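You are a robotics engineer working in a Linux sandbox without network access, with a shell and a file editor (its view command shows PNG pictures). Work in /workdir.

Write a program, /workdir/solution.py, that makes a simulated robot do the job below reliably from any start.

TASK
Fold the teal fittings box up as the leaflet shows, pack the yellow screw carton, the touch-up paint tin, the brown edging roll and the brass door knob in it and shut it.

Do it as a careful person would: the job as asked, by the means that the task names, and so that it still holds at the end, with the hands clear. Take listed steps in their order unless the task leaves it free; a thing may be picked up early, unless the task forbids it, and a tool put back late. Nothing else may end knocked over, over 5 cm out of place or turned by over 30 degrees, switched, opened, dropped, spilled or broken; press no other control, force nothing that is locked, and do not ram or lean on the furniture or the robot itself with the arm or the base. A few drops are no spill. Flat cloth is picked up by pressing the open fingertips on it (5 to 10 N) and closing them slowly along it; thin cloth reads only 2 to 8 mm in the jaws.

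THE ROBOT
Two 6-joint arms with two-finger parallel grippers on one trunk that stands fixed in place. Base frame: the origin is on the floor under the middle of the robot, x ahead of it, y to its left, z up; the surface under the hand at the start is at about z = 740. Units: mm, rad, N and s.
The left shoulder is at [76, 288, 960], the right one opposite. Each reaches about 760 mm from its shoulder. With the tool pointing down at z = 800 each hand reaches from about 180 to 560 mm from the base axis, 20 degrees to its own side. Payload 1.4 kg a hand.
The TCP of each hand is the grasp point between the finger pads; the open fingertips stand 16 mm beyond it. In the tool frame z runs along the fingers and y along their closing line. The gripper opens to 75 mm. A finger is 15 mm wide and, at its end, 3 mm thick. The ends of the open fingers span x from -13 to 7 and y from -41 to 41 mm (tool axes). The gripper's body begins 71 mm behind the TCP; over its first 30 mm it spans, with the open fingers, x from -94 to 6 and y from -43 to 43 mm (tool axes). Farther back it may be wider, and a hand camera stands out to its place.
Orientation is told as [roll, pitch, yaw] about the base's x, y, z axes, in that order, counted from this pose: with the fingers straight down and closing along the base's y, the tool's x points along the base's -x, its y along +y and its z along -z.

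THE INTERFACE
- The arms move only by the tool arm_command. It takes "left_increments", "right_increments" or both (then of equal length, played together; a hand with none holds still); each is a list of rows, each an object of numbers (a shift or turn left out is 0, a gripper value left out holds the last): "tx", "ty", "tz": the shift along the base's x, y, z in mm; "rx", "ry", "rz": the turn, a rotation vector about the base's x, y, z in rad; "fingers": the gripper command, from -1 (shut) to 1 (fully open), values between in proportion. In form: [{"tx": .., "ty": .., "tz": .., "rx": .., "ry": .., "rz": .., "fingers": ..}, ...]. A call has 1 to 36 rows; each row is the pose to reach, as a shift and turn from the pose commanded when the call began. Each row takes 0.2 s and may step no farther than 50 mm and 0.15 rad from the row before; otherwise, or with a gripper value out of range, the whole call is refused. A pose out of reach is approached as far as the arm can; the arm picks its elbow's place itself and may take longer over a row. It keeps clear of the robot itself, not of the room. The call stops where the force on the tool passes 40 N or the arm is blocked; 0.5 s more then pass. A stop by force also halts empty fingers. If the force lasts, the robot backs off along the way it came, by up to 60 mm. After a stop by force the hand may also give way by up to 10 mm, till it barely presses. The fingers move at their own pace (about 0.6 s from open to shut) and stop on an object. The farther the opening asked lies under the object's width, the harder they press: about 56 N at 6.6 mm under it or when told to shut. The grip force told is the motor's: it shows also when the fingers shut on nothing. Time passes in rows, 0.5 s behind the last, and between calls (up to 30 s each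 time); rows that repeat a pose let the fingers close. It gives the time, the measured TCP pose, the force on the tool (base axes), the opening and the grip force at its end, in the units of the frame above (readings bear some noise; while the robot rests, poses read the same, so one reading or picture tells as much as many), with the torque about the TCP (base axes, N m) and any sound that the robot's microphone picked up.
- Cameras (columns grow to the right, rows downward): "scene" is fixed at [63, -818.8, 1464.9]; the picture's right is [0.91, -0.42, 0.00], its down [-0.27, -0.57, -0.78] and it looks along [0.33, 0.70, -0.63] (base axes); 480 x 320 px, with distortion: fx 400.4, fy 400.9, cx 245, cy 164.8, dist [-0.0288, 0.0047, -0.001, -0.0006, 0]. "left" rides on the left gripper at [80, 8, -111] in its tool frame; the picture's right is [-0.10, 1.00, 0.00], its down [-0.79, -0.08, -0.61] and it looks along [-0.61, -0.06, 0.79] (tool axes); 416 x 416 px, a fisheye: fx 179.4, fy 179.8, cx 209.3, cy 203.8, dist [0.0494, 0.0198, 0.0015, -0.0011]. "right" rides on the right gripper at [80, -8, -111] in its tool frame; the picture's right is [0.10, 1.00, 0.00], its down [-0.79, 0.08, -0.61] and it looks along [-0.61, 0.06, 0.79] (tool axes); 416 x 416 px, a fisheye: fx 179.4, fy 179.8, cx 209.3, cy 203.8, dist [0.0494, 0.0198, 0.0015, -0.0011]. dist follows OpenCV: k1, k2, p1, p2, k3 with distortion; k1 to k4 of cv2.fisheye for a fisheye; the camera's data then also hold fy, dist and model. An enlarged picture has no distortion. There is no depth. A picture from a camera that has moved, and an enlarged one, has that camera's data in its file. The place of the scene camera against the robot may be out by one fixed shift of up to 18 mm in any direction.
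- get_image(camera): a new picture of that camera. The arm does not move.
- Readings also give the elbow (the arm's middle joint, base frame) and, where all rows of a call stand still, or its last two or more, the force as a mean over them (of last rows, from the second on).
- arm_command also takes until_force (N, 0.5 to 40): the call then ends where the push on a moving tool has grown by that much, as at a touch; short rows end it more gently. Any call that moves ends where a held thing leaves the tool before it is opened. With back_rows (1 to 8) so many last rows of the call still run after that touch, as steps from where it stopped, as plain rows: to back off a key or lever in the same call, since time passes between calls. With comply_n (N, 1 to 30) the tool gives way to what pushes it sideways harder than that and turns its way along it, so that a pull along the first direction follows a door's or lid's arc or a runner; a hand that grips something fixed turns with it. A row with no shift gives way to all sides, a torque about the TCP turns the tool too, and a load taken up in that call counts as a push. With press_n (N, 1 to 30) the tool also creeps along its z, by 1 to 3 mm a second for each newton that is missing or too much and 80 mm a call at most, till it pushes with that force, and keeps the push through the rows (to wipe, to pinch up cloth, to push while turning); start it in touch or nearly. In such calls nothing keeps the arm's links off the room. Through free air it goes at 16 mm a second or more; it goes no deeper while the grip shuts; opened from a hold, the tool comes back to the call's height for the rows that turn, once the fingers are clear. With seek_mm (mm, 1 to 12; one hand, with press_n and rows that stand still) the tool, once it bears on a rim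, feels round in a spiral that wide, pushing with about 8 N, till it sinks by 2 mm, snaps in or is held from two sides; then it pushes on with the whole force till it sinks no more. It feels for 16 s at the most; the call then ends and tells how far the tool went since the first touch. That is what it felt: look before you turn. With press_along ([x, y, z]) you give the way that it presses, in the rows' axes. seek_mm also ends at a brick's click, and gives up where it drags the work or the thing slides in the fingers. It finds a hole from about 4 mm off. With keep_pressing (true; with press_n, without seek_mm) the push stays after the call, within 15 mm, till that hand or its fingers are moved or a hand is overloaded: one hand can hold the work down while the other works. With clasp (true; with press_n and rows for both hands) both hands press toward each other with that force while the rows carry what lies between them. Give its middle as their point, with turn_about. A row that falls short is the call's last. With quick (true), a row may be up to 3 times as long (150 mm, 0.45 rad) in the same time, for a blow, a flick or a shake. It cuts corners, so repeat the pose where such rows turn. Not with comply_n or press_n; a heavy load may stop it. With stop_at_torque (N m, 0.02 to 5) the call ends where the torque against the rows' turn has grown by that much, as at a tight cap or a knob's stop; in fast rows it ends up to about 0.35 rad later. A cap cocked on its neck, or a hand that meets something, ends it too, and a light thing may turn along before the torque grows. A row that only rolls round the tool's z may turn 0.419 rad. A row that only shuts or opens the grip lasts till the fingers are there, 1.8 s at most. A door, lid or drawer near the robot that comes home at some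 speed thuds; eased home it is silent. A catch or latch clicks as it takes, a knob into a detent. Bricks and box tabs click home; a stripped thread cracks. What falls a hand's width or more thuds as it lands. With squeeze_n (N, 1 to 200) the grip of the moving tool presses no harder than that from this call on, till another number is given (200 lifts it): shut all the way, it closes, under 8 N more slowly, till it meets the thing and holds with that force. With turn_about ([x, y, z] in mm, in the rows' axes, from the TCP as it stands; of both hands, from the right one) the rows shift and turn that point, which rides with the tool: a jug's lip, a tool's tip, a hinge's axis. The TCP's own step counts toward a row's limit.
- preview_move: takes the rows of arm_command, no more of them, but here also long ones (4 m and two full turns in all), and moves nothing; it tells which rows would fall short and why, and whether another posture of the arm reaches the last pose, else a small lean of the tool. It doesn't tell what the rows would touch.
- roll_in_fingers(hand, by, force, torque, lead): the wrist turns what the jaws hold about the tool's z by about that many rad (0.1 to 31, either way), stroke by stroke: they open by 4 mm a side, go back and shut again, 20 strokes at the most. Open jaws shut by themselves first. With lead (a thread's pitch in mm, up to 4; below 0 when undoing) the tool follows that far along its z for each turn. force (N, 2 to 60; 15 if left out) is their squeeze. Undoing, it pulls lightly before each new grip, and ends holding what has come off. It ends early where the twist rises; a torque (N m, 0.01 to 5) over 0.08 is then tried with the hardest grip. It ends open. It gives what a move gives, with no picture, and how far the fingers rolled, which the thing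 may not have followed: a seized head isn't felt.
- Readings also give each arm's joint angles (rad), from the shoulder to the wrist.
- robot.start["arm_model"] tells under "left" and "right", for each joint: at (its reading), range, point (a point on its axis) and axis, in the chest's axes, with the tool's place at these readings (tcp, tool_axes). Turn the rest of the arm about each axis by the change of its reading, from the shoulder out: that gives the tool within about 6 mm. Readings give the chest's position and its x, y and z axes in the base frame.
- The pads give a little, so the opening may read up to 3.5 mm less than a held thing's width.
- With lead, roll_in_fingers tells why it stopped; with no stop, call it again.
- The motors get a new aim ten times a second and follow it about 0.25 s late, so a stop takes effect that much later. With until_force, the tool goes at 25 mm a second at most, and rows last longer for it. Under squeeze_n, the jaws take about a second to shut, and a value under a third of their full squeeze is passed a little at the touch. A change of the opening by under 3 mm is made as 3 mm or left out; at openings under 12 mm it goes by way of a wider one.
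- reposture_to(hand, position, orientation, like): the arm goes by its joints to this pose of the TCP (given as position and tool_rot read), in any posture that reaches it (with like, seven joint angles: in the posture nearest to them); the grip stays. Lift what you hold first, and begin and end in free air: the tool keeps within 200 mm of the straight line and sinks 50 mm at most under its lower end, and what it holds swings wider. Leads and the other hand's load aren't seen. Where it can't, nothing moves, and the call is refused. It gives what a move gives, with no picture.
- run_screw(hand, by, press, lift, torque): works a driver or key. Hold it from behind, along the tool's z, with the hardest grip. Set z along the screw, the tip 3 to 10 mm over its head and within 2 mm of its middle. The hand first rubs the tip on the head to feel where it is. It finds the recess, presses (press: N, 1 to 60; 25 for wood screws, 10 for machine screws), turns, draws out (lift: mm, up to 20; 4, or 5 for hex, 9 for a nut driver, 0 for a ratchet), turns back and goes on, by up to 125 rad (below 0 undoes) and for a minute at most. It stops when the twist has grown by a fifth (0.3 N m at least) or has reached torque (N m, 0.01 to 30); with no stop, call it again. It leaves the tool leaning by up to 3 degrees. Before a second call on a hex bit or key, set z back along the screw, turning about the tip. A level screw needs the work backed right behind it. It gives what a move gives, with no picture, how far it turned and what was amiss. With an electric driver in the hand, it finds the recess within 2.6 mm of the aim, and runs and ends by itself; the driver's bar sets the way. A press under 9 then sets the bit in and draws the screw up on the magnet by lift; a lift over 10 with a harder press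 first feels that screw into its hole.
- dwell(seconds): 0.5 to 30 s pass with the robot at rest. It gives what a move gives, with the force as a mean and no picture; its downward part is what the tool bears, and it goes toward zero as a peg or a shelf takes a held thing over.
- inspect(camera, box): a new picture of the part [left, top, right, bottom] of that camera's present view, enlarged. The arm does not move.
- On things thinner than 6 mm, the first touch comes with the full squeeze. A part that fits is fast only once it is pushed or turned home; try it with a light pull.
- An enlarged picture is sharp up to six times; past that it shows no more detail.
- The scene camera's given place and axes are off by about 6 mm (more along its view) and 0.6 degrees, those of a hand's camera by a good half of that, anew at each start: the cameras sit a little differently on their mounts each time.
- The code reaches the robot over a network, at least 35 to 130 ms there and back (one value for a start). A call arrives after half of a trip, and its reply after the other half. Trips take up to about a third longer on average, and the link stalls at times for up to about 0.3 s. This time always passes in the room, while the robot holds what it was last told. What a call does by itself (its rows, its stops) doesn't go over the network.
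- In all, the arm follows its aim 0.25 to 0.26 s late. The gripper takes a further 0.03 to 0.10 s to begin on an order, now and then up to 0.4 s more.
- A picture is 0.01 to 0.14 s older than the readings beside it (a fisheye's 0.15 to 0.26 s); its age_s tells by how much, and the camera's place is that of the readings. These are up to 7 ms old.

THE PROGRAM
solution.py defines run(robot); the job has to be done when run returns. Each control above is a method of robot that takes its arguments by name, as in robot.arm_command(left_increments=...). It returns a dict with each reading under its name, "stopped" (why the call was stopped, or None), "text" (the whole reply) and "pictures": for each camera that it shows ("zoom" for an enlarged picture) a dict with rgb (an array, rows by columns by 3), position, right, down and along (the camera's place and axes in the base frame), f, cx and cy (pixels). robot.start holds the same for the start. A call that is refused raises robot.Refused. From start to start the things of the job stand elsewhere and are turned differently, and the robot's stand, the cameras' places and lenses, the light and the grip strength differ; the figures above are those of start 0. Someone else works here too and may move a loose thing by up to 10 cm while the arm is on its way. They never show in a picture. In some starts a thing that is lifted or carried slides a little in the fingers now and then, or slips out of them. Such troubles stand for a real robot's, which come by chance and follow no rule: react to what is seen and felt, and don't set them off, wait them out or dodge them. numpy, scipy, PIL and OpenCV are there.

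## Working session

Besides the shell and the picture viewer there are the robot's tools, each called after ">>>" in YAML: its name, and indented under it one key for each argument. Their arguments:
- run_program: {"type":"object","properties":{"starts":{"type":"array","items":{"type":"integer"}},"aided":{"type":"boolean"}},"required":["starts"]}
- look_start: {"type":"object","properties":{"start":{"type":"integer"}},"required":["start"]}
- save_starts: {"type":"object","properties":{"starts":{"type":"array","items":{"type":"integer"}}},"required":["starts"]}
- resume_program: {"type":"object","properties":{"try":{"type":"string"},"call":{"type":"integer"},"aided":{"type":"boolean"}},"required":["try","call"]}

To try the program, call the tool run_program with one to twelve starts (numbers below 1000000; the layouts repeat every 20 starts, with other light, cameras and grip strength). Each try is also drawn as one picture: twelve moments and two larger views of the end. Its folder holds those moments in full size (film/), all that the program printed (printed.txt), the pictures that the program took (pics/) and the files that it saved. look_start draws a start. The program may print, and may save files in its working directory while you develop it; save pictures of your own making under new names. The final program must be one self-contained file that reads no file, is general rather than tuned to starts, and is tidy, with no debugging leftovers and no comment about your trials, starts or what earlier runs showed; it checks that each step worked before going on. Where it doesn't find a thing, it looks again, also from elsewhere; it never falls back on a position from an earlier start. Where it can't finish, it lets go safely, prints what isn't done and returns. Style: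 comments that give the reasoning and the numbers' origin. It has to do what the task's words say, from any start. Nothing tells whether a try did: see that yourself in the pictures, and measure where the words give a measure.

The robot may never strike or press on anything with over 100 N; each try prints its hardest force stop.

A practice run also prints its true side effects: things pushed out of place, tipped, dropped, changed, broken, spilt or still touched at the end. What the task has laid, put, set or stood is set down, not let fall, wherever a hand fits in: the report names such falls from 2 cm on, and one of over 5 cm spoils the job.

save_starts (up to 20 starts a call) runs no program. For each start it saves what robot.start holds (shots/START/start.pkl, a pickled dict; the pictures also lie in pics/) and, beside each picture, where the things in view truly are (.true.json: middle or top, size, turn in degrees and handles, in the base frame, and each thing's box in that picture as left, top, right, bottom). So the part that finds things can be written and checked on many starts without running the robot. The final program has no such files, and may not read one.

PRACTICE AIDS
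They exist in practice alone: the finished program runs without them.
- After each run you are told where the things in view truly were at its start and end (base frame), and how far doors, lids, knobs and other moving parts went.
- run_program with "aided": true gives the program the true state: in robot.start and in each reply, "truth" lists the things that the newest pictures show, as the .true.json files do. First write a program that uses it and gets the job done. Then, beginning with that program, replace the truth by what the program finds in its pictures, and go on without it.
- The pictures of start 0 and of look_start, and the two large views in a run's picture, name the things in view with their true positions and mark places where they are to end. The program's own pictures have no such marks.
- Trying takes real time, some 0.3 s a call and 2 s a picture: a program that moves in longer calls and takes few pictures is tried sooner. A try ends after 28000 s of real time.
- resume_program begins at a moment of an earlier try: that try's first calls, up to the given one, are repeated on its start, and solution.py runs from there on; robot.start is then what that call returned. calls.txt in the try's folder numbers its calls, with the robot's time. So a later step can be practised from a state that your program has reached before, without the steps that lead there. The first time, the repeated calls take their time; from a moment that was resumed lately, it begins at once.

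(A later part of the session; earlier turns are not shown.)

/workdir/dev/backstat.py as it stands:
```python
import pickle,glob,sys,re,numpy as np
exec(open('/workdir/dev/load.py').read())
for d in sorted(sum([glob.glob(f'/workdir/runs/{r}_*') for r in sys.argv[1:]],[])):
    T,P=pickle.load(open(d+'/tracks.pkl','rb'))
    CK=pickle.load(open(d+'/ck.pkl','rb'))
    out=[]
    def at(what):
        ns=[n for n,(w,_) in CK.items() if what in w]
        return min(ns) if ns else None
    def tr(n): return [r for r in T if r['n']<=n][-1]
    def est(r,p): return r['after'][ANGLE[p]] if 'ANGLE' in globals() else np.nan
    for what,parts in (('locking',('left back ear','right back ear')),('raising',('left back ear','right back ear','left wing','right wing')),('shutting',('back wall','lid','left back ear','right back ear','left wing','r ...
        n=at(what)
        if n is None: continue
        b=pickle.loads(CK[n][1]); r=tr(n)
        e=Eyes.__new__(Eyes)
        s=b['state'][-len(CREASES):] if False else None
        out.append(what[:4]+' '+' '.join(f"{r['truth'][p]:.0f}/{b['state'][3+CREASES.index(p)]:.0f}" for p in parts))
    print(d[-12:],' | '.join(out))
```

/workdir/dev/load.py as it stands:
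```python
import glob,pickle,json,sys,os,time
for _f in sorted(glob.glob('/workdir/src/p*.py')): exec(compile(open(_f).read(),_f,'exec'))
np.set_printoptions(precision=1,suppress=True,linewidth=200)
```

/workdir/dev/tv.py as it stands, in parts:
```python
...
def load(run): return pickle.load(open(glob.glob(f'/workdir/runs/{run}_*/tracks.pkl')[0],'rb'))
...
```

```bash
cd /workdir; python3 dev/backstat.py 072 077 2>&1 | tail -30; python3 - <<'E'
import pickle
T,P=pickle.load(open('runs/077_start153/tracks.pkl','rb'))
print([(r['n'],r['truth']['left back ear']) for r in T if 200<r['n']<680])
E
ls runs/077_start153/pics | sed -n '1,400p' | tr '\n' ' ' | cut -c1-600; cat dev/tv.py
```

```text
072_start120 lock 87/89 87/88 | rais 86/85 86/87 86/85 87/88 | shut 27/27 -1/-2 87/85 87/87 85/85 87/87
072_start123 lock 86/87 87/87 | rais 85/85 86/89 87/88 86/86 | shut 26/26 2/2 86/85 87/87 87/88 86/88
072_start124 lock 86/87 87/88 | rais 85/87 86/89 86/87 87/87 | shut 30/25 -0/6 86/85 87/86 86/87 87/89
072_start126 lock 86/88 88/88 | rais 86/88 87/89 85/85 87/90 | shut 27/27 -0/-1 87/86 87/87 85/85 87/89
072_start127 lock 87/88 87/87 | rais 86/89 86/87 87/87 87/88 | shut 30/28 -0/3 87/85 87/86 85/86 87/89
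072_start128 lock 86/88 87/87 | rais 85/85 86/89 87/88 87/86 | shut 29/28 -0/0 86/84 87/86 87/88 87/88
072_start131 lock 87/88 87/87 | rais 86/85 86/86 87/87 87/88 | shut 29/25 -0/5 87/86 87/86 87/87 87/89
072_start134 
072_start135 lock 86/87 86/87 | rais 86/86 86/87 86/87 87/88 | shut 24/24 5/5 86/86 86/87 86/87 87/89
072_start136 lock 87/87 87/87 | rais 86/85 87/86 86/87 87/89 | shut 28/26 -0/3 87/86 87/87 86/87 87/88
072_start137 lock 86/89 87/86 | rais 86/88 86/89 86/86 87/88 | shut 28/28 -0/-1 86/86 87/87 86/86 86/88
072_start139 
077_start141 lock 86/88 87/89 | rais 85/86 86/89 86/86 87/89 | shut 27/27 -1/-1 86/86 87/88 86/87 87/88
077_start142 lock 86/88 86/86 | rais 86/89 86/87 87/87 87/89 | shut 29/24 -0/8 87/86 86/85 84/84 87/89
077_start144 lock 86/88 86/87 | rais 86/86 86/86 86/86 87/87 | shut 29/24 -0/8 86/85 86/85 84/83 87/89
077_start145 lock 87/88 86/86 | rais 86/87 86/88 86/86 87/88 | shut 28/30 -1/-3 87/85 86/87 86/86 87/85
077_start147 lock 86/88 87/87 | rais 85/86 86/89 86/87 87/86 | shut 30/27 -0/3 86/84 87/86 83/83 87/88
077_start149 lock 86/89 87/88 | rais 86/90 86/88 86/86 87/89 | shut 27/27 -1/-1 86/86 87/88 86/86 87/89
077_start150 lock 87/88 87/88 | rais 86/91 86/90 85/85 86/87 | shut 27/27 -0/-2 87/85 87/87 85/85 86/85
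077_start152 lock 87/88 87/88 | rais 86/86 86/87 86/88 87/88 | shut 30/28 -0/2 87/87 87/86 86/87 87/91
077_start153 lock 86/88 86/87 | rais 77/75 85/86 86/85 86/87 | shut 9/10 24/22 83/80 86/86 78/79 86/87
077_start154 lock 86/88 87/88 | rais 86/85 86/88 86/87 87/89 | shut 14/16 11/9 86/87 86/87 86/86 85/91
077_start158 lock 86/88 86/87 | rais 86/87 86/88 86/86 86/87 | shut 26/28 -1/-3 86/86 86/87 86/87 86/87
077_start159 lock 86/88 87/88 | rais 86/85 86/89 86/87 87/88 | shut 27/26 2/2 86/86 87/87 87/87 87/90
[(202, -0.8), (206, -0.8), (215, -0.8), (217, -0.8), (226, 86.1), (230, 86.1), (236, 86.1), (238, 86.1), (247, 86.0), (249, 86.0), (258, 86.0), (262, 86.0), (268, 86.0), (270, 86.0), (281, 85.8), (285, 85.8), (289, 85.8), (318, 85.8), (344, 85.7), (349, 85.7), (354, 85.7), (371, 85.6), (397, 85.6), (400, 85.6), (405, 85.6), (407, 85.6), (420, 85.4), (422, 85.4), (428, 85.4), (457, 77.1), (459, 77.1), (465, 77.1), (476, 77.1), (484, 77.1), (492, 77.1), (495, 77.1), (501, 77.1), (505, 77.1), (515, 77.1), (517, 77.1), (528, 77.1), (530, 77.1), (541, 77.1), (544, 77.1), (555, 77.1), (557, 77.1), (565, 77.1), (567, 77.1), (576, 77.1), (578, 77.1), (587, 77.1), (589, 77.1), (595, 77.1), (598, 77.1), (610, 77.1), (613, 77.1), (621, 77.1), (623, 77.1), (632, 77.1), (634, 77.1), (644, 77.1), (646, 77.1), (658, 77.1), (661, 77.1), (667, 77.1), (669, 77.1), (678, 82.7)]
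000_left.json 000_left.png 000_right.json 000_right.png 000_scene.json 000_scene.png 006_left.json 006_left.png 008_left.json 008_left.png 011_left.json 011_left.png 013_left.json 013_left.png 016_left.json 016_left.png 020_right.json 020_right.png 022_right.json 022_right.png 025_right.json 025_right.png 027_right.json 027_right.png 030_right.json 030_right.png 034_left.json 034_left.png 036_left.json 036_left.png 039_left.json 039_left.png 041_left.json 041_left.png 044_left.json 044_left.png 047_left.json 047_left.png 051_right.json 051_right.png 054_right.json 054_right.png 056_right.json 
"""replay logged tracks: python3 dev/tv.py RUN n n ... -> pics/sheet.png (red belied, green borne out, grey neither)"""
import sys,glob
exec(open('/workdir/dev/rep.py').read())
def load(run): return pickle.load(open(glob.glob(f'/workdir/runs/{run}_*/tracks.pkl')[0],'rb'))
def replay(rec,P,slack=None):
    arms={s:Arm(s) for s in(1,-1)}; E=Eyes(arms); E.state=rec['state'].copy(); E.covariance=rec['cov'].copy(); E.publish()
    if abs(rec['truth']['inner wall']-90)<12 and rec['truth']['wall top']>80: E.rigid.update(LOCKED)
    E.rigid-={p for p in LID_FLAPS if abs(E.box.angles[p])>2}
    V=[]
    for n in rec['views']:
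        p,g,a,_=P[n]; arm=None
        if a: arm=Arm(a[0]); arm.joints,arm.sense=a[1],a[2]
        V.append(View(p,g,arm))
    got={}
    ag=E.agrees
    def spy(views):
        got['box']=E.box; got['tally']=sum(v.outline_tally(E.box) for v in views); got['state']=E.state.copy(); return ag(views)
    E.agrees=spy
    got['ok']=E.track(V,rec['slack'] if slack is None else slack,Loose(*rec['loose']) if rec['loose'] else NONE_LOOSE)
    for v in V: v.correct(got['state'])
    return E,V,got
def paint(v,shape,scale=1.5):
    im=cv2.resize(np.clip(v.rgb[...,::-1]*1.2,0,255).astype(np.uint8),None,fx=scale,fy=scale,interpolation=cv2.INTER_CUBIC)
    points,across,pixel,line,_=v.expect_edges(shape); margin=across*(2.5*pixel+2)[:,None]
    i,o=(card_or_wood(v.sample(v.warmth,points+k*margin)) for k in(-1,1))
    for p,l,a,b in zip(v.project(points),line,i,o):
        c=(255,0,255) if l else (0,255,0) if a-b==2 else (0,0,255) if a<0 or b>0 else (160,160,160)
        if abs(p).max()<3000: cv2.circle(im,tuple(int(x) for x in (p+.5)*scale),1+(c==(0,0,255)),c,-1)
    return im
if __name__=='__main__' and len(sys.argv)>2 and 'tv.py' in sys.argv[0]:
    T,P=load(sys.argv[1]); ims=[]
    for n in map(int,sys.argv[2:]):
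        rec=[t for t in T if t['n']==n][-1]; E,V,g=replay(rec,P)
        print(n,g['ok'],g['tally'],(g['box'].place-rec['tplace']).round(),{p[:14]:(round(g['box'].angles[p]),rec['truth'][p]) for p in CREASES if abs(g['box'].angles[p]-rec['truth'][p])>3})
        ims+=[paint(v,g['box'],620/max(v.rgb.shape)) for v in V]
    sheet(ims,min(3,len(ims)),'/workdir/pics/sheet.png')
```

```bash
cd /workdir; for r in 072_start120 072_start123 072_start124 072_start126 072_start127 072_start128 072_start131 072_start135 072_start136 072_start137 077_start141 077_start142 077_start144 077_start145 077_start147 077_start149 077_start150 077_start152 077_start154 077_start158 077_start159; do echo "$r $(grep -o 'truth.*' runs/$r/printed.txt | cut -c7-) | $(grep ' see ' runs/$r/full.txt | tail -1 | sed 's/.*err//')"; done; for r in 077_start141 077_start142 077_start145; do echo $r; awk '/-- shutting/{f=1} f' runs/$r/full.txt | grep -v 'travel<travel' | cut -c1-150; done
```

```text
072_start120 fw89.4 wt88.4 iw90.7 bw90.2 lid92.0 flap88.2 ls89.5 lfe89.6 lbe89.7 lw87.8 rs89.9 rfe89.6 rbe86.7 rw87.8 |  9,1,0 bw 90/90.2 lid 89/92.0 lbe 82/89.7*
072_start123 fw89.4 wt89.7 iw89.4 bw89.6 lid91.8 flap88.3 ls89.5 lfe89.6 lbe89.6 lw87.8 rs89.5 rfe89.6 rbe86.7 rw87.8 |  3,-10,-1 bw 89/89.6 lid 90/91.8 lbe 83/89.6*
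072_start124 fw89.4 wt88.6 iw90.6 bw90.5 lid92.2 flap88.1 ls89.5 lfe89.6 lbe90.0 lw87.8 rs89.5 rfe89.6 rbe87.0 rw87.8 |  3,10,1 bw 91/90.5 lid 88/92.2 lbe 81/90.0*
072_start126 fw89.4 wt87.3 iw91.9 bw87.2 lid90.6 flap88.6 ls89.5 lfe89.6 lbe89.4 lw87.7 rs89.5 rfe89.6 rbe87.4 rw87.7 |  1,3,1 bw 87/87.2 lid 90/90.6
072_start127 fw89.4 wt89.0 iw90.2 bw88.9 lid91.4 flap88.6 ls89.5 lfe89.6 lbe89.5 lw87.7 rs89.5 rfe89.6 rbe86.7 rw87.5 |  -4,0,-1 bw 90/88.9 lid 89/91.4 lbe 82/89.5*
072_start128 fw89.4 wt89.8 iw89.3 bw90.5 lid92.1 flap88.1 ls89.5 lfe89.6 lbe90.0 lw87.8 rs89.5 rfe89.6 rbe86.6 rw87.8 |  -2,5,-0 bw 93/90.5 lid 86/92.1 lbe 83/90.0*
072_start131 fw89.4 wt82.2 iw96.8 bw90.5 lid92.1 flap88.2 ls89.5 lfe89.6 lbe90.0 lw87.8 rs89.5 rfe89.6 rbe86.7 rw87.4 |  -11,5,1 bw 90/90.5 lid 88/92.1 lbe 83/90.0*
072_start135 fw89.4 wt89.8 iw89.3 bw90.5 lid92.1 flap88.1 ls89.5 lfe89.6 lbe90.0 lw87.8 rs89.5 rfe89.6 rbe86.4 rw87.8 |  1,-4,-1 bw 91/90.5 lid 87/92.1 lbe 83/90.0*
072_start136 fw89.4 wt89.3 iw89.9 bw90.5 lid92.1 flap88.1 ls89.5 lfe89.6 lbe90.0 lw87.8 rs89.5 rfe89.6 rbe87.4 rw87.8 |  -4,-0,0 bw 89/90.5 lid 89/92.1 lbe 82/90.0*
072_start137 fw89.4 wt89.9 iw89.2 bw90.2 lid92.0 flap88.3 ls89.5 lfe89.6 lbe89.7 lw87.8 rs89.5 rfe89.6 rbe86.7 rw87.8 |  -3,2,1 bw 91/90.2 lid 88/92.0
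077_start141 fw89.4 wt89.1 iw90.1 bw87.0 lid89.1 flap89.6 ls89.5 lfe89.6 lbe89.4 lw87.7 rs89.5 rfe89.6 rbe87.1 rw87.5 |  6,15,2 bw 85/87.0 lid 91/89.1 lbe 82/89.4*
077_start142 fw89.4 wt88.0 iw91.2 bw87.1 lid89.7 flap89.2 ls89.5 lfe89.6 lbe89.4 lw87.7 rs89.1 rfe89.6 rbe86.4 rw87.5 |  -7,4,1 bw 87/87.1 lid 90/89.7 lbe 83/89.4*
077_start144 fw89.4 wt89.7 iw89.4 bw90.0 lid92.0 flap88.3 ls89.5 lfe89.6 lbe89.6 lw87.8 rs89.5 rfe89.6 rbe86.5 rw87.8 |  4,11,2 bw 89/90.0 lid 89/92.0 lbe 82/89.6*
077_start145 fw89.4 wt89.4 iw89.8 bw90.5 lid92.1 flap88.1 ls89.6 lfe89.6 lbe90.0 lw87.8 rs89.5 rfe89.6 rbe86.2 rw87.5 |  7,-3,-2 bw 91/90.5 lid 88/92.1 lbe 82/90.0*
077_start147 fw89.4 wt89.1 iw90.1 bw90.5 lid92.1 flap88.1 ls89.5 lfe89.6 lbe90.0 lw87.8 rs89.1 rfe89.6 rbe86.8 rw87.4 |  -6,-0,-1 bw 92/90.5 lid 86/92.1 lbe 82/90.0*
077_start149 fw89.4 wt89.4 iw89.8 bw90.4 lid92.0 flap88.3 ls89.5 lfe89.6 lbe89.9 lw87.8 rs89.5 rfe89.6 rbe87.2 rw87.8 |  9,2,0 bw 93/90.4 lid 86/92.0 lbe 83/89.9*
077_start150 fw89.4 wt89.5 iw89.7 bw90.5 lid92.1 flap88.1 ls89.5 lfe89.6 lbe90.0 lw87.8 rs89.5 rfe89.6 rbe86.9 rw87.8 |  -0,6,0 bw 92/90.5 lid 87/92.1 lbe 83/90.0*
077_start152 fw89.4 wt90.2 iw89.0 bw90.5 lid92.1 flap88.1 ls89.5 lfe89.6 lbe90.0 lw87.8 rs89.5 rfe89.6 rbe86.5 rw87.8 |  3,-5,-0 bw 89/90.5 lid 89/92.1 lbe 83/90.0*
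077_start154 fw89.4 wt89.4 iw89.8 bw90.5 lid92.1 flap88.1 ls89.5 lfe89.6 lbe90.0 lw87.8 rs89.5 rfe89.6 rbe86.3 rw87.5 |  -5,-6,-2 bw 90/90.5 lid 89/92.1 lbe 82/90.0*
077_start158 fw89.4 wt89.5 iw89.6 bw90.5 lid92.1 flap88.1 ls89.5 lfe89.6 lbe90.0 lw87.8 rs89.5 rfe89.6 rbe86.4 rw87.8 |  -3,-5,-1 bw 90/90.5 lid 89/92.1 lbe 83/90.0*
077_start159 fw89.4 wt89.7 iw89.5 bw88.8 lid91.6 flap88.3 ls89.5 lfe89.6 lbe89.5 lw87.7 rs89.5 rfe89.6 rbe86.7 rw87.7 |  4,-12,-2 bw 87/88.8 lid 91/91.6 lbe 83/89.5*
077_start141
617 -- shutting the lid 1164.8
619 see glance<hover<swing_lid OK 178,0 at 386,-8,45 by 1,0,-0 err 7,16,2
620 swing_lid<shut<stepped r -81,-10,35 lag -2,-2,-3 F -2,-0,-0 w0.0 
622 see glance<hover<swing_lid OK 191,4 at 385,-9,45 by -1,-1,-0 err 6,15,2
623 swing_lid<shut<stepped l 1,40,96 lag -0,-4,5 F 0,-3,4 w0.0 lid56.5
624 swing_lid<shut<stepped r -110,-50,85 lag -0,0,2 F -0,2,-2 w0.0 bw90.5 lid56.6
625 see glance<tuck_flap<swing_lid OK 89,1 at 384,-12,46 by -1,-3,2 err 8,14,1
626 tuck_flap<swing_lid<shut l -6,40,83 lag 4,-3,4 F 2,-0,4 w0.0 lid66.6
626 tuck_flap<swing_lid<shut r -92,-50,76 lag -4,-0,-2 F -3,2,1 w0.0 lid66.6
627 settle<tuck_flap<swing_lid l -7,40,83 lag 1,-2,1 F 2,-0,3 w0.0 lid69.3
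628 settle<tuck_flap<swing_lid r -92,-50,76 lag 2,-1,0 F -3,2,2 w0.0 lid69.3
629 settle<tuck_flap<swing_lid r -92,-51,76 lag -0,-0,1 F 0,-1,-0 w0.0 lid69.4
630 tuck_flap<swing_lid<shut r -56,-50,76 lag -7,0,-8 F -6,1,1 w0.0 lid69.5
631 tuck_flap<swing_lid<shut l -12,40,65 lag 1,-2,2 F 2,-0,4 w0.0 lid81.1
631 tuck_flap<swing_lid<shut r -60,-50,62 lag -7,1,-8 F -0,1,1 w0.0 lid81.1
632 tuck_flap<swing_lid<shut r -110,-50,110 lag 1,2,2 F 1,1,-3 w0.0 bw90.5 lid81.3
633 shut<stepped l -14,40,51 lag 1,-1,-2 F 2,-1,8 w0.0 bw90.5 lid92.2
634 shut<stepped l -14,40,51 lag 1,-2,-1 F 2,-0,5 w0.0 bw90.5 lid92.2
635 shut<stepped l -14,40,67 lag -3,2,-2 F 0,-2,-3 w0.0 lid89.1
636 lift_off<shut<stepped l -16,42,134 lag -3,2,-3 F 0,0,-3 w0.0 lid89.1
641 see look<shut<stepped OK 469,2 at 382,-11,47 by -1,0,1 err 6,15,2 bw 85/87.0 lid 91/89.1 lbe 82/89.4*
077_start142
635 -- shutting the lid 1141.9
637 see glance<hover<swing_lid OK 142,0 at 387,-10,45 by 0,-0,-0 err -6,4,1
638 swing_lid<shut<stepped r -81,-9,35 lag -0,-1,-2 F -3,1,2 w0.0 
640 see glance<hover<swing_lid OK 113,1 at 388,-11,45 by 0,-1,-0 err -5,3,1
641 swing_lid<shut<stepped l 1,40,96 lag 3,-3,5 F 1,1,4 w0.0 lid55.5
642 swing_lid<shut<stepped r -110,-50,85 lag 0,0,1 F 1,1,-2 w0.0 bw90.5 lid55.7
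643 see glance<tuck_flap<swing_lid OK 87,1 at 387,-12,46 by -1,-0,1 err -6,3,-0
644 tuck_flap<swing_lid<shut l -6,40,83 lag 4,-3,3 F 1,1,4 w0.0 lid66.8
644 tuck_flap<swing_lid<shut r -92,-50,76 lag -0,1,-3 F -4,2,2 w0.0 lid66.8
645 settle<tuck_flap<swing_lid l -6,39,83 lag 2,-2,2 F 1,2,3 w0.0 lid68.0
646 settle<tuck_flap<swing_lid l -6,40,83 lag 1,-2,-1 F 2,4,1 w0.0 lid70.0
647 settle<tuck_flap<swing_lid r -92,-50,75 lag 1,-1,1 F 2,0,-4 w0.0 lid70.0
648 tuck_flap<swing_lid<shut r -56,-50,76 lag -7,-2,-7 F -6,-1,-0 w0.0 lid70.1
649 tuck_flap<swing_lid<shut l -12,40,65 lag 1,-2,-1 F 1,-0,2 w0.0 lid82.3
649 tuck_flap<swing_lid<shut r -60,-50,62 lag -9,0,-6 F 0,-1,3 w0.0 lid82.3
650 tuck_flap<swing_lid<shut r -110,-50,110 lag 1,-1,3 F 4,1,-2 w0.0 bw90.5 lid82.5
651 shut<stepped l -14,40,51 lag -1,-0,-2 F 2,-0,10 w0.0 bw90.5 lid92.2
652 shut<stepped l -14,40,51 lag -0,-1,-1 F 1,2,5 w0.0 bw90.5 lid92.2
653 shut<stepped l -14,40,67 lag -4,6,-7 F 0,-0,-3 w0.0 lid89.7
654 lift_off<shut<stepped l -18,46,130 lag -6,4,-4 F 0,1,-2 w0.0 lid89.7
659 see look<shut<stepped OK 347,0 at 386,-11,47 by -1,1,1 err -7,4,1 bw 87/87.1 lid 90/89.7 lbe 83/89.4*
077_start145
576 -- shutting the lid 1086.4
579 see glance<hover<take_hold OK 120,2 at 384,-8,45 by 2,-2,0 err 9,-4,-1
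580 take_hold<bring<swing_lid l -0,98,27 lag 1,2,-4 F -1,2,1 w40.0 
581 grip_card<take_hold<bring l 0,98,27 lag 1,2,-4 F -1,-0,3 w2.0 
582 bring<swing_lid<shut l 10,84,27 lag -3,11,-4 F -3,5,2 w2.0 
585 see look<bring<swing_lid OK 356,5 at 385,-6,44 by -15,4,-1 err 6,-5,-1
586 let_go<travel<rest l -9,89,84 lag 1,0,-1 F 1,0,-3 w74.8 
589 see glance<hover<swing_lid OK 158,0 at 386,-4,44 by 1,2,-0 err 6,-3,-1
590 swing_lid<shut<stepped r -81,-9,35 lag -0,-0,-2 F -4,-0,2 w0.0 
592 see glance<hover<swing_lid OK 132,6 at 386,-4,44 by 1,0,0 err 6,-3,-1
593 swing_lid<shut<stepped l 1,40,96 lag 2,-5,4 F 1,-0,3 w0.0 lid56.3
594 swing_lid<shut<stepped r -110,-50,85 lag 0,3,2 F -0,2,-3 w0.0 bw90.5 lid56.4
595 see glance<tuck_flap<swing_lid OK 87,1 at 385,-5,45 by -2,-1,0 err 6,-3,-1
596 tuck_flap<swing_lid<shut l -6,40,83 lag 4,-5,1 F 1,4,2 w0.0 lid67.9
596 tuck_flap<swing_lid<shut r -92,-50,76 lag -2,3,-1 F -1,1,1 w0.0 lid67.9
597 settle<tuck_flap<swing_lid l -6,39,83 lag 2,-3,-1 F 1,-2,1 w0.0 lid69.7
598 settle<tuck_flap<swing_lid l -6,39,83 lag -0,2,-0 F 2,-6,-1 w0.0 lid70.2
599 settle<tuck_flap<swing_lid r -92,-50,76 lag 1,0,0 F -4,-0,1 w0.0 lid70.2
600 tuck_flap<swing_lid<shut r -56,-49,76 lag -8,-2,-7 F -4,-2,1 w0.0 lid70.3
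601 tuck_flap<swing_lid<shut l -12,40,65 lag 0,2,1 F 2,-1,6 w0.0 lid81.4
601 tuck_flap<swing_lid<shut r -60,-51,62 lag -9,-3,-7 F -1,-1,2 w0.0 lid81.4
602 tuck_flap<swing_lid<shut r -110,-50,110 lag 1,0,2 F -1,0,-3 w0.0 bw90.5 lid81.7
603 shut<stepped l -14,40,51 lag 1,2,-2 F 3,-3,10 w0.0 bw90.5 lid92.1
604 shut<stepped l -14,40,51 lag 1,2,-1 F 2,-0,5 w0.0 bw90.5 lid92.1
605 shut<stepped l -14,40,67 lag -4,8,-4 F -0,-0,-2 w0.0 lid92.1
606 lift_off<shut<stepped l -18,47,133 lag -3,6,-4 F 0,-4,-1 w0.0 lid92.1
611 see look<shut<stepped OK 521,0 at 385,-5,45 by 0,-0,1 err 7,-3,-2 bw 91/90.5 lid 88/92.1 lbe 82/90.0*
```

```bash
cd /workdir; cat src/p2_arm.py | sed -n 60,221p
```

```text
                     for j in range(6)]) / 1000


def rows_between(start, end, step, turn):
    slide, twist = difference(start, end)
    return max(norm(slide) / step, np.degrees(norm(twist)) / turn)


class Arm:
    """One arm.  Its joints truly stand at their reading plus an error that Eyes estimates."""

    def __init__(self, side):
        self.side, self.name = side, SIDE_NAME[side]
        self.errors = np.zeros(21)          # see error_terms
        self.gap = 75.0
        self.push = np.zeros(3)
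        self.sense = np.zeros(6)            # which way each joint last turned, -1 to 1
        self.bias = np.zeros(6)             # what settling has added to the commands
        self.in_step = False                # whether the commanded pose is known exactly
        self.joints = self.wanted = self.command = self.width = None

    def read(self, reply):
        rotation = Rotation.from_euler('xyz', reply[self.name + '_tool_rot']).as_matrix()
        self.joints = solve(self.side, make_pose(rotation, reply[self.name + '_position']) @ DOWN @ TIP)
        self.width = reply[self.name + '_gripper_width']

    def restart(self):
        """After a stop both arms go on from about where they stand."""
        self.wanted, self.command = self.joints, chain(self.side, self.joints)[0]
        self.push, self.bias, self.in_step = np.zeros(3), np.zeros(6), False

    def error_terms(self, joints):
        """Joint errors per unit of: 6 offsets, 6 backlashes, 3 flexes and 6 leftovers at this pose."""
        return np.hstack([np.eye(6), np.diag(self.sense), np.diag(sag_torques(self.side, joints))[:, 2:5], np.eye(6)])

    def true_joints(self, joints):
        return joints + self.error_terms(joints) @ self.errors

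    def tip(self):
        return chain(self.side, self.true_joints(self.joints))[0]

    def aim(self):
        return chain(self.side, self.true_joints(self.wanted))[0]

    def lag(self):
        return self.tip()[:3, 3] - self.aim()[:3, 3]

    def steer(self, pose, push):
        """The pose to command so that the fingertips come to this one, or as near as they can, and exert this force."""
        true = solve(self.side, pose, REACH)
        joints = np.clip(true - self.error_terms(true) @ self.errors, JOINT_LOW, JOINT_HIGH)
        self.sense = np.clip(self.sense + (joints - self.wanted) / 0.0015, -1, 1)
        self.wanted = joints
        tip, points, axes = chain(self.side, joints)
        torque = np.cross(axes, tip[:3, 3] - points) @ push / 1000
        command = joints + FRICTION * self.sense + self.bias + torque / STIFFNESS
        return chain(self.side, np.clip(command, JOINT_LOW, JOINT_HIGH))[0]


class Motion:
    """Turns way-points into the robot's rows."""

    def __init__(self, robot):
        self.robot = robot
        self.arms = {side: Arm(side) for side in (LEFT, RIGHT)}
        self.clicks = 0
        self.note(robot.start)
        for arm in self.arms.values():
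            arm.restart()
            arm.gap = arm.width

    def note(self, reply):
        for arm in self.arms.values():
            arm.read(reply)
        self.clicks += reply['text'].count('click')

    def call(self, name, **arguments):
        try:
            reply = getattr(self.robot, name)(**arguments)
        except self.robot.Refused as refusal:
            raise Trouble(f'{name} was refused: {refusal}') from None
        if 'left_position' in reply:
            self.note(reply)
        return reply

    def get_in_step(self, arm):
        """Rows count from the commanded pose, which only reposture_to sets outright."""
        tcp = chain(arm.side, arm.wanted)[0] @ TCP @ DOWN
        self.call('reposture_to', hand=arm.name, position=tcp[:3, 3].tolist(),
                  orientation=Rotation.from_matrix(tcp[:3, :3]).as_euler('xyz').tolist())
        arm.command, arm.in_step = chain(arm.side, arm.wanted)[0], True

    def move(self, plan, step=25, turn=6, hold=0, squeeze=None):
        """Run the way-points of one or both arms, in rows of at most step mm, turn degrees and 4 N."""
        plan = {arm: [ways] if isinstance(ways, Way) else ways for arm, ways in plan.items()}
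        last = {arm: arm.aim() for arm in plan}
        rows = []
        for i in range(max(map(len, plan.values()))):
            goals = {arm: ways[min(i, len(ways) - 1)] for arm, ways in plan.items()}
            count = max(max(1, rows_between(last[arm], way.pose, step, turn), norm(way.push - arm.push) / 4)
                        for arm, way in goals.items())
            for left in range(int(np.ceil(count - 1e-6)), 0, -1):
                row = {}
                for arm, way in goals.items():
                    last[arm] = blend(last[arm], way.pose, 1 / left)
                    arm.push = arm.push + (way.push - arm.push) / left
                    if way.gap is not None:
                        gap = arm.gap or arm.width
                        arm.gap = way.gap and gap + (way.gap - gap) / left
                    row[arm] = arm.steer(last[arm], arm.push), None if way.gap is None else arm.gap
                rows.append(row)
        self.send(rows + rows[-1:] * hold, squeeze)

    def send(self, rows, squeeze=None, resumes=2):
        gripping = [arm.name for arm in self.arms.values()
                    if arm.gap == 0 and arm.width > EMPTY_JAWS and rows[-1].get(arm, (None, None))[1] is None]
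        # Friction and force terms lengthen some rows; split those that near the robot's limits.
        queue, last = [], {arm: arm.command for arm in rows[0]}
        for row in rows:
            count = 1 + int(max(rows_between(last[arm] @ TCP, pose @ TCP, 49, 8.4) for arm, (pose, _) in row.items()))
            queue += [{arm: (blend(last[arm], pose, (k + 1) / count), gap) for arm, (pose, gap) in row.items()}
                      for k in range(count)]
            last = {arm: pose for arm, (pose, _) in row.items()}
        for first in range(0, len(queue), 36):
            arguments = {} if squeeze is None else {'squeeze_n': squeeze}
            for arm in last:
                increments = arguments[arm.name + '_increments'] = []
                for row in queue[first:first + 36]:
                    pose, gap = row[arm]
                    values = np.concatenate(difference(arm.command @ TCP, pose @ TCP)).tolist()
                    increments.append(dict(zip(('tx', 'ty', 'tz', 'rx', 'ry', 'rz'), values)))
                    if gap is not None:
                        increments[-1]['fingers'] = float(np.clip(gap / 37.5 - 1, -1, 1))
                arm.command = pose
            reply = self.call('arm_command', **arguments)
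            # A springy panel that brushes both fingers also counts as held, but it does no harm when that leaves them.
            parted = re.search(r'row (\d+) \((\w+) hand\): the held thing left', reply['stopped'] or '')
            if parted and parted[2] not in gripping and resumes:
                commands = {arm: (arm.command, None) for arm in self.arms.values()}
                for arm in self.arms.values():
                    arm.command, arm.in_step = chain(arm.side, arm.joints)[0], False
                rest = queue[min(first + int(parted[1]), len(queue)) - 1:]
                return self.send([{**commands, **row} for row in rest], squeeze, resumes - 1)
            if reply['stopped'] or 'out of reach' in reply['text']:
                barred = [(arm.side, arm.aim()) for arm in last if f'{arm.name} hand out of reach' in reply['text']]
                for arm in self.arms.values():
                    arm.restart()
                raise Trouble(reply['stopped'] or 'a pose was out of reach', barred)

    def settle(self, arm, within=2.2):
        """Creep up on the aim by what the readings say is missing."""
        for _ in range(2):
            if norm(arm.lag()) < within:
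                return
            missing = arm.wanted - arm.joints
            missing[abs(missing) < 0.001] = 0
            sense = np.where(missing, np.sign(missing), arm.sense)
            command = solve(arm.side, arm.command) + 0.8 * (missing + FRICTION * (sense - arm.sense))
            arm.sense, arm.bias = sense, np.clip(command - arm.wanted - FRICTION * sense, -0.02, 0.02)
            self.send([{arm: (chain(arm.side, command)[0], None)}])
```

```bash
cd /workdir; sed -n '351,544p' runs/077_start153/full.txt | cut -c1-170 | awk '!/ l 35,25,3 | l 3[4-6],2[4-6],[2-4] /' | cut -c1-150
```

```text
344 -- locking the front wall 616.7
345 travel<travel<rest r -404,-276,120 lag -0,3,0 F -1,4,-1 w74.9 
347 travel<travel<hover l 35,25,28 lag 2,3,-5 F 1,-1,1 w0.0 
349 see glance<hover<press OK 97,1 at 464,34,37 by -1,-0,-0 err 3,-9,-1 wt 34/56.6* iw 61/33.3*
350 press<lock_front<form_front l 35,25,11 lag -1,2,-1 F -1,0,3 w0.0 
351 settle<press<lock_front l 34,26,11 lag 1,-1,-1 F -4,4,1 w0.0 
353 travel<travel<hover r -110,-76,77 lag -1,1,-1 F 2,-0,-0 w40.1 
354 see glance<hover<roll_front OK 232,0 at 464,34,37 by -0,-0,0 err 3,-9,-1 wt 33/56.5* iw 62/33.2*
355 roll_front<lock_front<form_front r -92,-63,44 lag 4,-4,3 F -7,-1,4 w40.1 
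356 roll_front<lock_front<form_front r -57,-63,43 lag 1,-3,4 F -11,1,0 w40.1 fw90.8 wt63.5 iw39.0
357 roll_front<lock_front<form_front r -65,-65,41 lag 3,-2,-0 F -1,1,3 w46.3 fw85.9 wt71.8 iw47.0
358 roll_front<lock_front<form_front r -65,-66,34 lag 2,-2,-7 F 1,1,3 w43.2 fw87.3 wt85.5 iw49.0
359 roll_front<lock_front<form_front r -70,-66,28 lag 4,-1,-2 F 2,-0,3 w18.0 fw90.5 wt86.1 iw75.1
360 roll_front<lock_front<form_front r -73,-66,28 lag 4,-2,-1 F 5,-1,-2 w17.3 fw88.9 wt86.6 iw76.5
361 roll_front<lock_front<form_front r -69,-67,28 lag 2,-1,-0 F -6,1,-0 w22.8 fw88.5 wt87.7 iw65.9
362 roll_front<lock_front<form_front r -73,-66,29 lag 5,-2,-1 F 3,-2,-2 w16.1 fw90.1 wt83.4 iw79.8
363 roll_front<lock_front<form_front r -70,-67,28 lag 3,-1,2 F -5,0,2 w21.6 fw88.3 wt85.6 iw68.3
364 roll_front<lock_front<form_front r -73,-66,29 lag 5,-2,1 F -0,-1,0 w14.9 fw90.1 wt81.1 iw83.1
365 roll_front<lock_front<form_front r -71,-66,28 lag 3,-2,2 F -7,-0,2 w20.4 fw88.2 wt82.6 iw73.1
366 roll_front<lock_front<form_front r -73,-66,29 lag 4,-2,2 F 1,-1,0 w14.4 fw90.5 wt78.6 iw86.7
367 roll_front<lock_front<form_front r -71,-66,28 lag 3,-2,2 F -6,1,2 w19.7 fw88.7 wt81.0 iw76.0
368 roll_front<lock_front<form_front r -73,-65,29 lag 4,-3,2 F 3,-1,-1 w13.7 fw90.3 wt76.7 iw90.0
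369 lift_off<lock_front<form_front l 36,26,73 lag -1,-1,-1 F -1,2,-2 w0.0 fw89.1 wt73.9 iw97.3
370 travel<travel<hover l -70,68,79 lag -0,-0,-1 F 1,-3,-1 w0.0 fw89.1 wt73.3 iw98.4
371 see glance<hover<press OK 73,0 at 469,36,37 by 5,2,0 err 5,-9,-1 wt 55/73.3* iw 122/98.5*
372 press<lock_front<form_front l -70,68,62 lag 0,1,-2 F 0,-1,2 w0.0 fw89.1 wt73.0 iw98.9
373 settle<press<lock_front l -68,69,61 lag -2,1,-0 F -0,2,-2 w0.0 fw89.2 wt72.8 iw99.3
374 settle<press<lock_front l -71,69,61 lag 1,-2,1 F -2,3,-1 w0.0 fw89.2 wt72.6 iw99.6
375 press<lock_front<form_front l -70,68,54 lag -1,3,-4 F 2,-1,26 w0.0 fw89.3 wt72.0 iw100.7
376 lock_front<form_front<stepped l -70,68,54 lag 0,2,-4 F 1,0,26 w0.0 fw89.2 wt72.1 iw100.8
376 lock_front<form_front<stepped r -78,-64,29 lag 4,-3,3 F -3,1,-0 w15.1 fw89.2 wt72.1 iw100.8
377 lock_front<form_front<stepped l -70,68,54 lag -0,-2,-1 F 0,1,11 w0.0 fw89.2 wt72.1 iw100.7
378 lock_front<form_front<stepped l -70,68,54 lag -0,-2,-1 F 1,1,12 w0.0 fw89.3 wt71.5 iw102.0
378 lock_front<form_front<stepped r -78,-64,29 lag 3,-3,3 F -4,1,2 w10.8 fw89.3 wt71.5 iw102.0
379 lock_front<form_front<stepped l -70,68,54 lag -1,2,-5 F 0,1,25 w0.0 fw89.3 wt71.4 iw102.3
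380 lock_front<form_front<stepped l -70,68,54 lag -1,2,-5 F -1,1,25 w0.0 fw89.2 wt72.2 iw101.3
380 lock_front<form_front<stepped r -78,-64,29 lag 4,-4,3 F -2,0,-1 w14.6 fw89.2 wt72.2 iw101.3
381 lock_front<form_front<stepped l -70,68,54 lag -0,-2,-1 F 0,1,11 w0.0 fw89.2 wt72.3 iw100.9
382 lock_front<form_front<stepped l -70,68,54 lag -0,-2,-1 F 1,1,11 w0.0 fw89.3 wt71.7 iw101.4
382 lock_front<form_front<stepped r -78,-64,29 lag 4,-4,3 F 1,-0,1 w11.3 fw89.3 wt71.7 iw101.4
383 lock_front<form_front<stepped l -70,68,54 lag -1,2,-5 F -0,1,25 w0.0 fw89.3 wt71.8 iw101.3
384 lock_front<form_front<stepped l -70,68,54 lag -1,2,-5 F -0,2,26 w0.0 fw89.1 wt72.8 iw100.2
384 lock_front<form_front<stepped r -78,-64,29 lag 3,-3,4 F 1,-1,0 w15.1 fw89.1 wt72.8 iw100.2
385 lock_front<form_front<stepped l -70,68,54 lag -1,-2,-2 F 0,2,12 w0.0 fw89.1 wt72.8 iw99.8
386 lock_front<form_front<stepped l -70,68,54 lag -1,-2,-2 F 1,2,11 w0.0 fw89.2 wt72.3 iw100.1
386 lock_front<form_front<stepped r -78,-64,29 lag 3,-3,4 F -0,0,-0 w11.5 fw89.2 wt72.3 iw100.1
387 lock_front<form_front<stepped l -70,68,54 lag -1,1,-4 F 1,1,25 w0.0 fw89.2 wt72.4 iw100.0
388 lock_front<form_front<stepped l -70,68,54 lag -1,1,-4 F -0,2,25 w0.0 fw89.1 wt73.4 iw98.9
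388 lock_front<form_front<stepped r -78,-64,29 lag 3,-4,4 F -1,0,-0 w14.6 fw89.1 wt73.4 iw98.9
389 lock_front<form_front<stepped l -70,68,54 lag -0,-2,-1 F 1,0,11 w0.0 fw89.0 wt73.5 iw98.4
390 lock_front<form_front<stepped l -70,68,54 lag -0,-2,-1 F 1,1,10 w0.0 fw89.2 wt72.8 iw99.1
390 lock_front<form_front<stepped r -78,-64,29 lag 3,-3,3 F -2,1,-0 w11.5 fw89.2 wt72.8 iw99.1
391 lock_front<form_front<stepped l -70,68,54 lag -1,1,-4 F 2,1,25 w0.0 fw89.2 wt72.7 iw99.4
392 lock_front<form_front<stepped l -70,68,54 lag -2,1,-5 F 1,1,25 w0.0 fw89.0 wt73.8 iw98.2
392 lock_front<form_front<stepped r -78,-64,29 lag 3,-4,3 F 1,-0,-0 w15.4 fw89.0 wt73.8 iw98.2
393 lock_front<form_front<stepped l -70,68,54 lag -2,1,-5 F 1,-0,25 w0.0 fw89.0 wt74.3 iw97.1
393 lock_front<form_front<stepped r -78,-64,99 lag -1,-4,-1 F -5,1,-1 w30.5 fw89.0 wt74.3 iw97.1
394 lift_off<lock_front<form_front l -72,69,120 lag -1,0,-1 F -1,1,-3 w0.0 fw89.0 wt74.3 iw96.8
397 see look<lock_front<form_front OK 428,0 at 467,33,37 by -1,-2,-1 err 3,-9,-0 fw 89/89.0 wt 51/74.3* iw 75/96.8* rfe 83/89.5*
397 -- locking the front wall 696.9
398 travel<travel<rest r -403,-278,120 lag -0,-0,0 F 0,4,-0 w74.9 
399 travel<travel<hover l 35,25,28 lag -1,-0,0 F 0,-0,2 w0.0 
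400 see glance<hover<press OK 161,1 at 466,33,37 by -1,-0,0 err 2,-9,-0 wt 48/74.3* iw 72/96.8* rfe 83/89.5*
401 press<lock_front<form_front l 35,25,11 lag -2,0,-1 F -0,-1,2 w0.0 
402 settle<press<lock_front l 35,25,10 lag 0,0,-1 F -1,0,-1 w0.0 
404 travel<travel<hover r -71,-76,84 lag 0,1,-2 F -4,1,-0 w40.1 
405 see glance<hover<roll_front NO 120,61 at 467,32,37 by 1,-2,0 err 3,-10,0 fw 89/52.4* iw 73/59.9*
407 see glance<hover<roll_front NO 338,50 at 466,32,37 by -0,-1,-0 err 2,-10,-0 fw 86/52.4* iw 76/59.9*
407 TROUBLE locking the front wall the box has moved
408 release_all<recover r -76,-86,114 lag -1,1,-3 F 0,1,-3 w60.0 
409 release_all<recover l 41,53,60 lag -3,-0,-3 F 2,-3,-2 w19.9 
410 travel<travel<rest r -402,-278,120 lag -1,0,0 F 1,-4,-0 w74.9 
411 travel<travel<rest l 112,412,120 lag -1,0,1 F -0,0,-1 w74.9 
414 travel<travel<find_box l 58,-16,172 lag -2,1,-2 F -2,4,-1 w74.9 
416 travel<travel<rest l 112,412,120 lag 0,2,2 F -1,-1,-0 w74.9 
418 travel<travel<find_box r 28,-1,171 lag -4,-0,-1 F -6,-0,-1 w74.9 
420 travel<travel<rest r -402,-278,120 lag 1,1,-1 F 1,6,0 w74.9 
420 see find_box<recover OK 639,34 at 467,38,36 by 1,5,-0 err 4,-9,-1 fw 75/52.1* iw 76/59.8*
420 -- locking the front wall 744.3
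421 travel<travel<hover l 35,25,28 lag -1,2,-2 F 0,-0,2 w0.0 
422 see glance<hover<press OK 95,1 at 463,37,36 by -4,-1,-0 err -0,-10,-1 fw 72/52.1* iw 77/59.8*
423 press<lock_front<form_front l 35,25,11 lag -0,2,-2 F 1,-0,3 w0.0 
424 settle<press<lock_front l 35,25,10 lag -2,2,-1 F -1,1,-2 w0.0 
425 settle<press<lock_front l 33,24,11 lag 1,1,-1 F -3,6,2 w0.0 
427 travel<travel<hover r -93,-76,84 lag -1,0,-1 F -1,-0,0 w40.1 
428 see glance<hover<roll_front OK 171,4 at 456,30,37 by -6,-8,1 err -7,-17,-0 fw 68/52.1* iw 79/59.8*
429 roll_front<lock_front<form_front l 45,27,4 lag 0,1,-2 F 1,-1,14 w0.0 
429 roll_front<lock_front<form_front r -78,-63,49 lag 0,0,-2 F -0,-1,3 w40.1 
430 roll_front<lock_front<form_front l 45,27,4 lag 0,1,-2 F 1,-1,13 w0.0 fw80.9 wt53.1 iw57.4
430 roll_front<lock_front<form_front r -57,-63,43 lag 6,-0,10 F -8,0,3 w40.3 fw80.9 wt53.1 iw57.4
431 roll_front<lock_front<form_front l 45,27,4 lag -0,1,-2 F 0,-0,14 w0.0 fw72.0 wt53.3 iw58.9
431 roll_front<lock_front<form_front r -65,-65,47 lag 8,1,4 F -3,0,5 w47.3 fw72.0 wt53.3 iw58.9
432 roll_front<lock_front<form_front l 45,27,4 lag 0,1,-2 F 1,0,13 w0.0 fw72.6 wt53.6 iw61.5
432 roll_front<lock_front<form_front r -65,-66,45 lag 9,1,3 F 6,-1,10 w47.0 fw72.6 wt53.6 iw61.5
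433 roll_front<lock_front<form_front l 45,27,4 lag -0,0,-2 F 0,1,15 w0.0 fw72.5 wt53.8 iw61.4
433 roll_front<lock_front<form_front r -65,-66,42 lag 9,1,6 F 6,-0,12 w47.0 fw72.5 wt53.8 iw61.4
434 roll_front<lock_front<form_front l 45,27,4 lag -0,1,-2 F -0,-0,14 w0.0 fw72.4 wt53.8 iw61.4
434 roll_front<lock_front<form_front r -65,-66,41 lag 9,1,5 F -1,1,14 w47.0 fw72.4 wt53.8 iw61.4
435 roll_front<lock_front<form_front l 45,27,4 lag -0,1,-2 F -1,-1,14 w0.0 fw72.4 wt54.1 iw62.3
435 roll_front<lock_front<form_front r -65,-66,41 lag 7,1,6 F -2,2,14 w44.4 fw72.4 wt54.1 iw62.3
436 roll_front<lock_front<form_front l 45,27,4 lag -0,1,-2 F 1,-0,14 w0.0 fw72.2 wt54.1 iw62.3
436 roll_front<lock_front<form_front r -65,-66,40 lag 7,1,6 F 4,0,18 w44.4 fw72.2 wt54.1 iw62.3
437 roll_front<lock_front<form_front l 45,27,4 lag -0,1,-2 F 1,-1,13 w0.0 fw72.1 wt54.2 iw62.3
437 roll_front<lock_front<form_front r -65,-66,40 lag 7,1,5 F -0,1,19 w44.4 fw72.1 wt54.2 iw62.3
438 roll_front<lock_front<form_front l 45,27,4 lag -0,0,-2 F 1,0,13 w0.0 fw71.9 wt54.3 iw62.2
438 roll_front<lock_front<form_front r -65,-66,39 lag 6,1,6 F 1,1,21 w44.4 fw71.9 wt54.3 iw62.2
439 roll_front<lock_front<form_front l 45,27,4 lag -0,0,-2 F 2,1,14 w0.0 fw71.8 wt54.4 iw62.2
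439 roll_front<lock_front<form_front r -65,-66,39 lag 6,1,6 F -3,1,23 w44.4 fw71.8 wt54.4 iw62.2
440 roll_front<lock_front<form_front l 45,27,4 lag -0,0,-2 F 1,-0,14 w0.0 fw71.7 wt54.6 iw62.2
440 roll_front<lock_front<form_front r -65,-66,38 lag 4,1,5 F -1,2,25 w44.4 fw71.7 wt54.6 iw62.2
441 roll_front<lock_front<form_front l 45,27,4 lag -0,0,-2 F 1,-0,14 w0.0 fw71.6 wt54.7 iw62.3
441 roll_front<lock_front<form_front r -65,-66,37 lag 4,1,5 F -1,2,27 w44.4 fw71.6 wt54.7 iw62.3
442 roll_front<lock_front<form_front l 45,27,4 lag -2,-3,1 F 0,-1,1 w0.0 fw84.7 wt66.7 iw71.3
442 roll_front<lock_front<form_front r -65,-66,36 lag 1,2,-30 F 3,-0,1 w44.2 fw84.7 wt66.7 iw71.3
442 !! roll_front<lock_front<form_front ['stopped in row 1 (right hand): the force on the tool passed its limit ']
442 ['stopped in row 1 (right hand): the force on the tool passed its limit at 40 N (the readings are from after the stop); the commanded pose is now 
442 TROUBLE locking the front wall stopped in row 1 (right hand): the force on the tool passed its limit at 40 N (the readings are from after the stop
443 release_all<recover l 49,50,60 lag 1,4,-3 F 2,-4,-1 w19.9 fw84.4 wt65.6 iw71.0
444 release_all<recover r -63,-86,62 lag -9,-1,-7 F -1,-0,-2 w64.3 fw52.7 wt55.6 iw59.0
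445 travel<travel<rest l 123,408,120 lag -3,5,-3 F 1,-0,-1 w74.6 fw52.7 wt55.6 iw59.0
447 travel<travel<rest r -392,-280,120 lag -6,-2,-4 F -1,4,0 w74.9 fw52.7 wt55.6
451 travel<travel<find_box l 57,-16,172 lag -2,1,-1 F -2,4,-1 w74.6 fw52.7 wt55.6 iw59.0
453 travel<travel<rest l 123,408,120 lag 1,1,0 F 5,1,-2 w74.6 fw52.7 wt55.6
455 travel<travel<find_box r 28,-1,171 lag -2,2,-2 F -9,-2,-3 w74.9 fw52.7 wt55.6 iw59.0
457 travel<travel<rest r -392,-280,120 lag -1,1,0 F 1,6,-0 w74.9 fw52.7 wt55.6
457 see find_box<recover OK 704,3 at 460,36,37 by 3,7,0 err 5,-8,-1 fw 53/52.7 wt 46/55.6 iw 76/59.0*
457 -- locking the front wall 802.4
458 travel<travel<hover l 35,25,28 lag -2,0,-2 F 1,0,0 w0.0 
459 see glance<hover<press OK 109,2 at 459,36,37 by -1,-1,0 err 4,-8,-1 iw 77/59.0*
460 press<lock_front<form_front l 35,25,11 lag -1,0,-2 F 1,1,2 w0.0 
461 settle<press<lock_front l 33,24,10 lag 1,1,-2 F 2,-4,-2 w0.0 
462 settle<press<lock_front l 35,25,11 lag -2,2,-2 F 4,-5,-3 w0.0 
464 travel<travel<hover r -110,-76,77 lag 0,-0,-0 F 2,-2,-1 w40.1 
465 see glance<hover<roll_front OK 233,0 at 458,35,37 by -1,-0,0 err 3,-9,-1 wt 41/55.5* iw 77/59.0*
466 roll_front<lock_front<form_front r -91,-63,44 lag 2,-2,2 F -5,0,4 w40.1 
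467 roll_front<lock_front<form_front r -57,-63,43 lag -1,-2,3 F -5,-1,1 w40.3 fw87.0 wt53.6 iw57.2
468 roll_front<lock_front<form_front r -65,-65,40 lag 2,-1,-1 F -7,2,2 w43.2 fw84.8 wt54.2 iw69.5
469 roll_front<lock_front<form_front r -66,-66,33 lag -0,-1,-10 F -0,1,3 w40.3 fw87.1 wt68.2 iw76.9
470 roll_front<lock_front<form_front r -70,-66,23 lag 2,-1,-5 F -3,1,1 w15.8 fw89.8 wt74.8 iw94.2
471 roll_front<lock_front<form_front r -73,-66,23 lag 3,-1,-4 F 4,0,-2 w14.6 fw89.5 wt73.5 iw97.0
472 roll_front<lock_front<form_front r -70,-66,23 lag 2,-1,-4 F -5,1,-0 w19.9 fw88.4 wt74.1 iw89.7
473 roll_front<lock_front<form_front r -73,-66,24 lag 0,-1,-4 F 6,-1,-2 w8.6 fw89.9 wt70.5 iw109.6
474 lift_off<lock_front<form_front l 33,28,73 lag -2,1,-1 F -1,0,-2 w0.0 fw89.9 wt70.7 iw109.4
475 travel<travel<hover l -70,68,79 lag -0,2,0 F 1,-1,-1 w0.0 fw89.9 wt70.8 iw109.3
476 see glance<hover<press OK 67,0 at 459,33,37 by 1,-2,0 err 5,-10,-1 wt 55/70.8* iw 122/109.3*
477 press<lock_front<form_front l -70,68,62 lag -1,2,-3 F 1,1,2 w0.0 fw89.9 wt70.8 iw109.3
478 settle<press<lock_front l -71,69,61 lag 1,-1,-0 F 2,-5,-2 w0.0 fw89.9 wt70.8 iw109.3
479 press<lock_front<form_front l -70,68,54 lag -1,6,-5 F 1,2,26 w0.0 fw89.9 wt71.6 iw108.6
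480 lock_front<form_front<stepped l -70,68,54 lag -1,5,-6 F 1,2,25 w0.0 fw89.4 wt90.7 iw88.9
480 lock_front<form_front<stepped r -73,-64,24 lag -4,-1,-4 F 1,-0,-2 w14.6 fw89.4 wt90.7 iw88.9
480 !! lock_front<form_front<stepped ['heard: click, click']
480 ['heard: click, click']
481 lock_front<form_front<stepped l -70,68,54 lag -0,5,-6 F 1,2,25 w0.0 fw89.4 wt91.0 iw88.2
481 lock_front<form_front<stepped r -73,-64,94 lag -1,-1,-3 F 0,0,-3 w29.8 fw89.4 wt91.0 iw88.2
482 lift_off<lock_front<form_front l -71,73,118 lag 0,1,-1 F -0,-0,-3 w0.0 fw89.4 wt91.0 iw88.1
483 travel<travel<hover l -67,68,77 lag -1,1,-3 F -0,-0,1 w0.0 fw89.4 wt91.0 iw88.1
484 see glance<hover<press OK 83,0 at 459,33,37 by -0,-1,0 err 6,-9,-1 wt 55/91.0* iw 122/88.1*
485 press<lock_front<form_front l -66,68,60 lag -3,0,-1 F 1,-0,2 w0.0 fw89.4 wt91.0 iw88.1
486 settle<press<lock_front l -68,68,60 lag 1,1,-2 F 2,-5,-2 w0.0 fw89.4 wt91.0 iw88.1
487 settle<press<lock_front l -66,69,59 lag -1,0,-0 F 1,-2,-3 w0.0 fw89.4 wt91.0 iw88.1
488 press<lock_front<form_front l -67,68,52 lag 1,1,-2 F 2,2,23 w0.0 fw89.4 wt91.1 iw88.1
489 lift_off<lock_front<form_front l -67,69,120 lag 0,1,-2 F 1,-1,-2 w0.0 fw89.4 wt91.1 iw88.1
492 see look<lock_front<form_front OK 414,0 at 457,34,37 by -2,1,-0 err 4,-8,-1
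```

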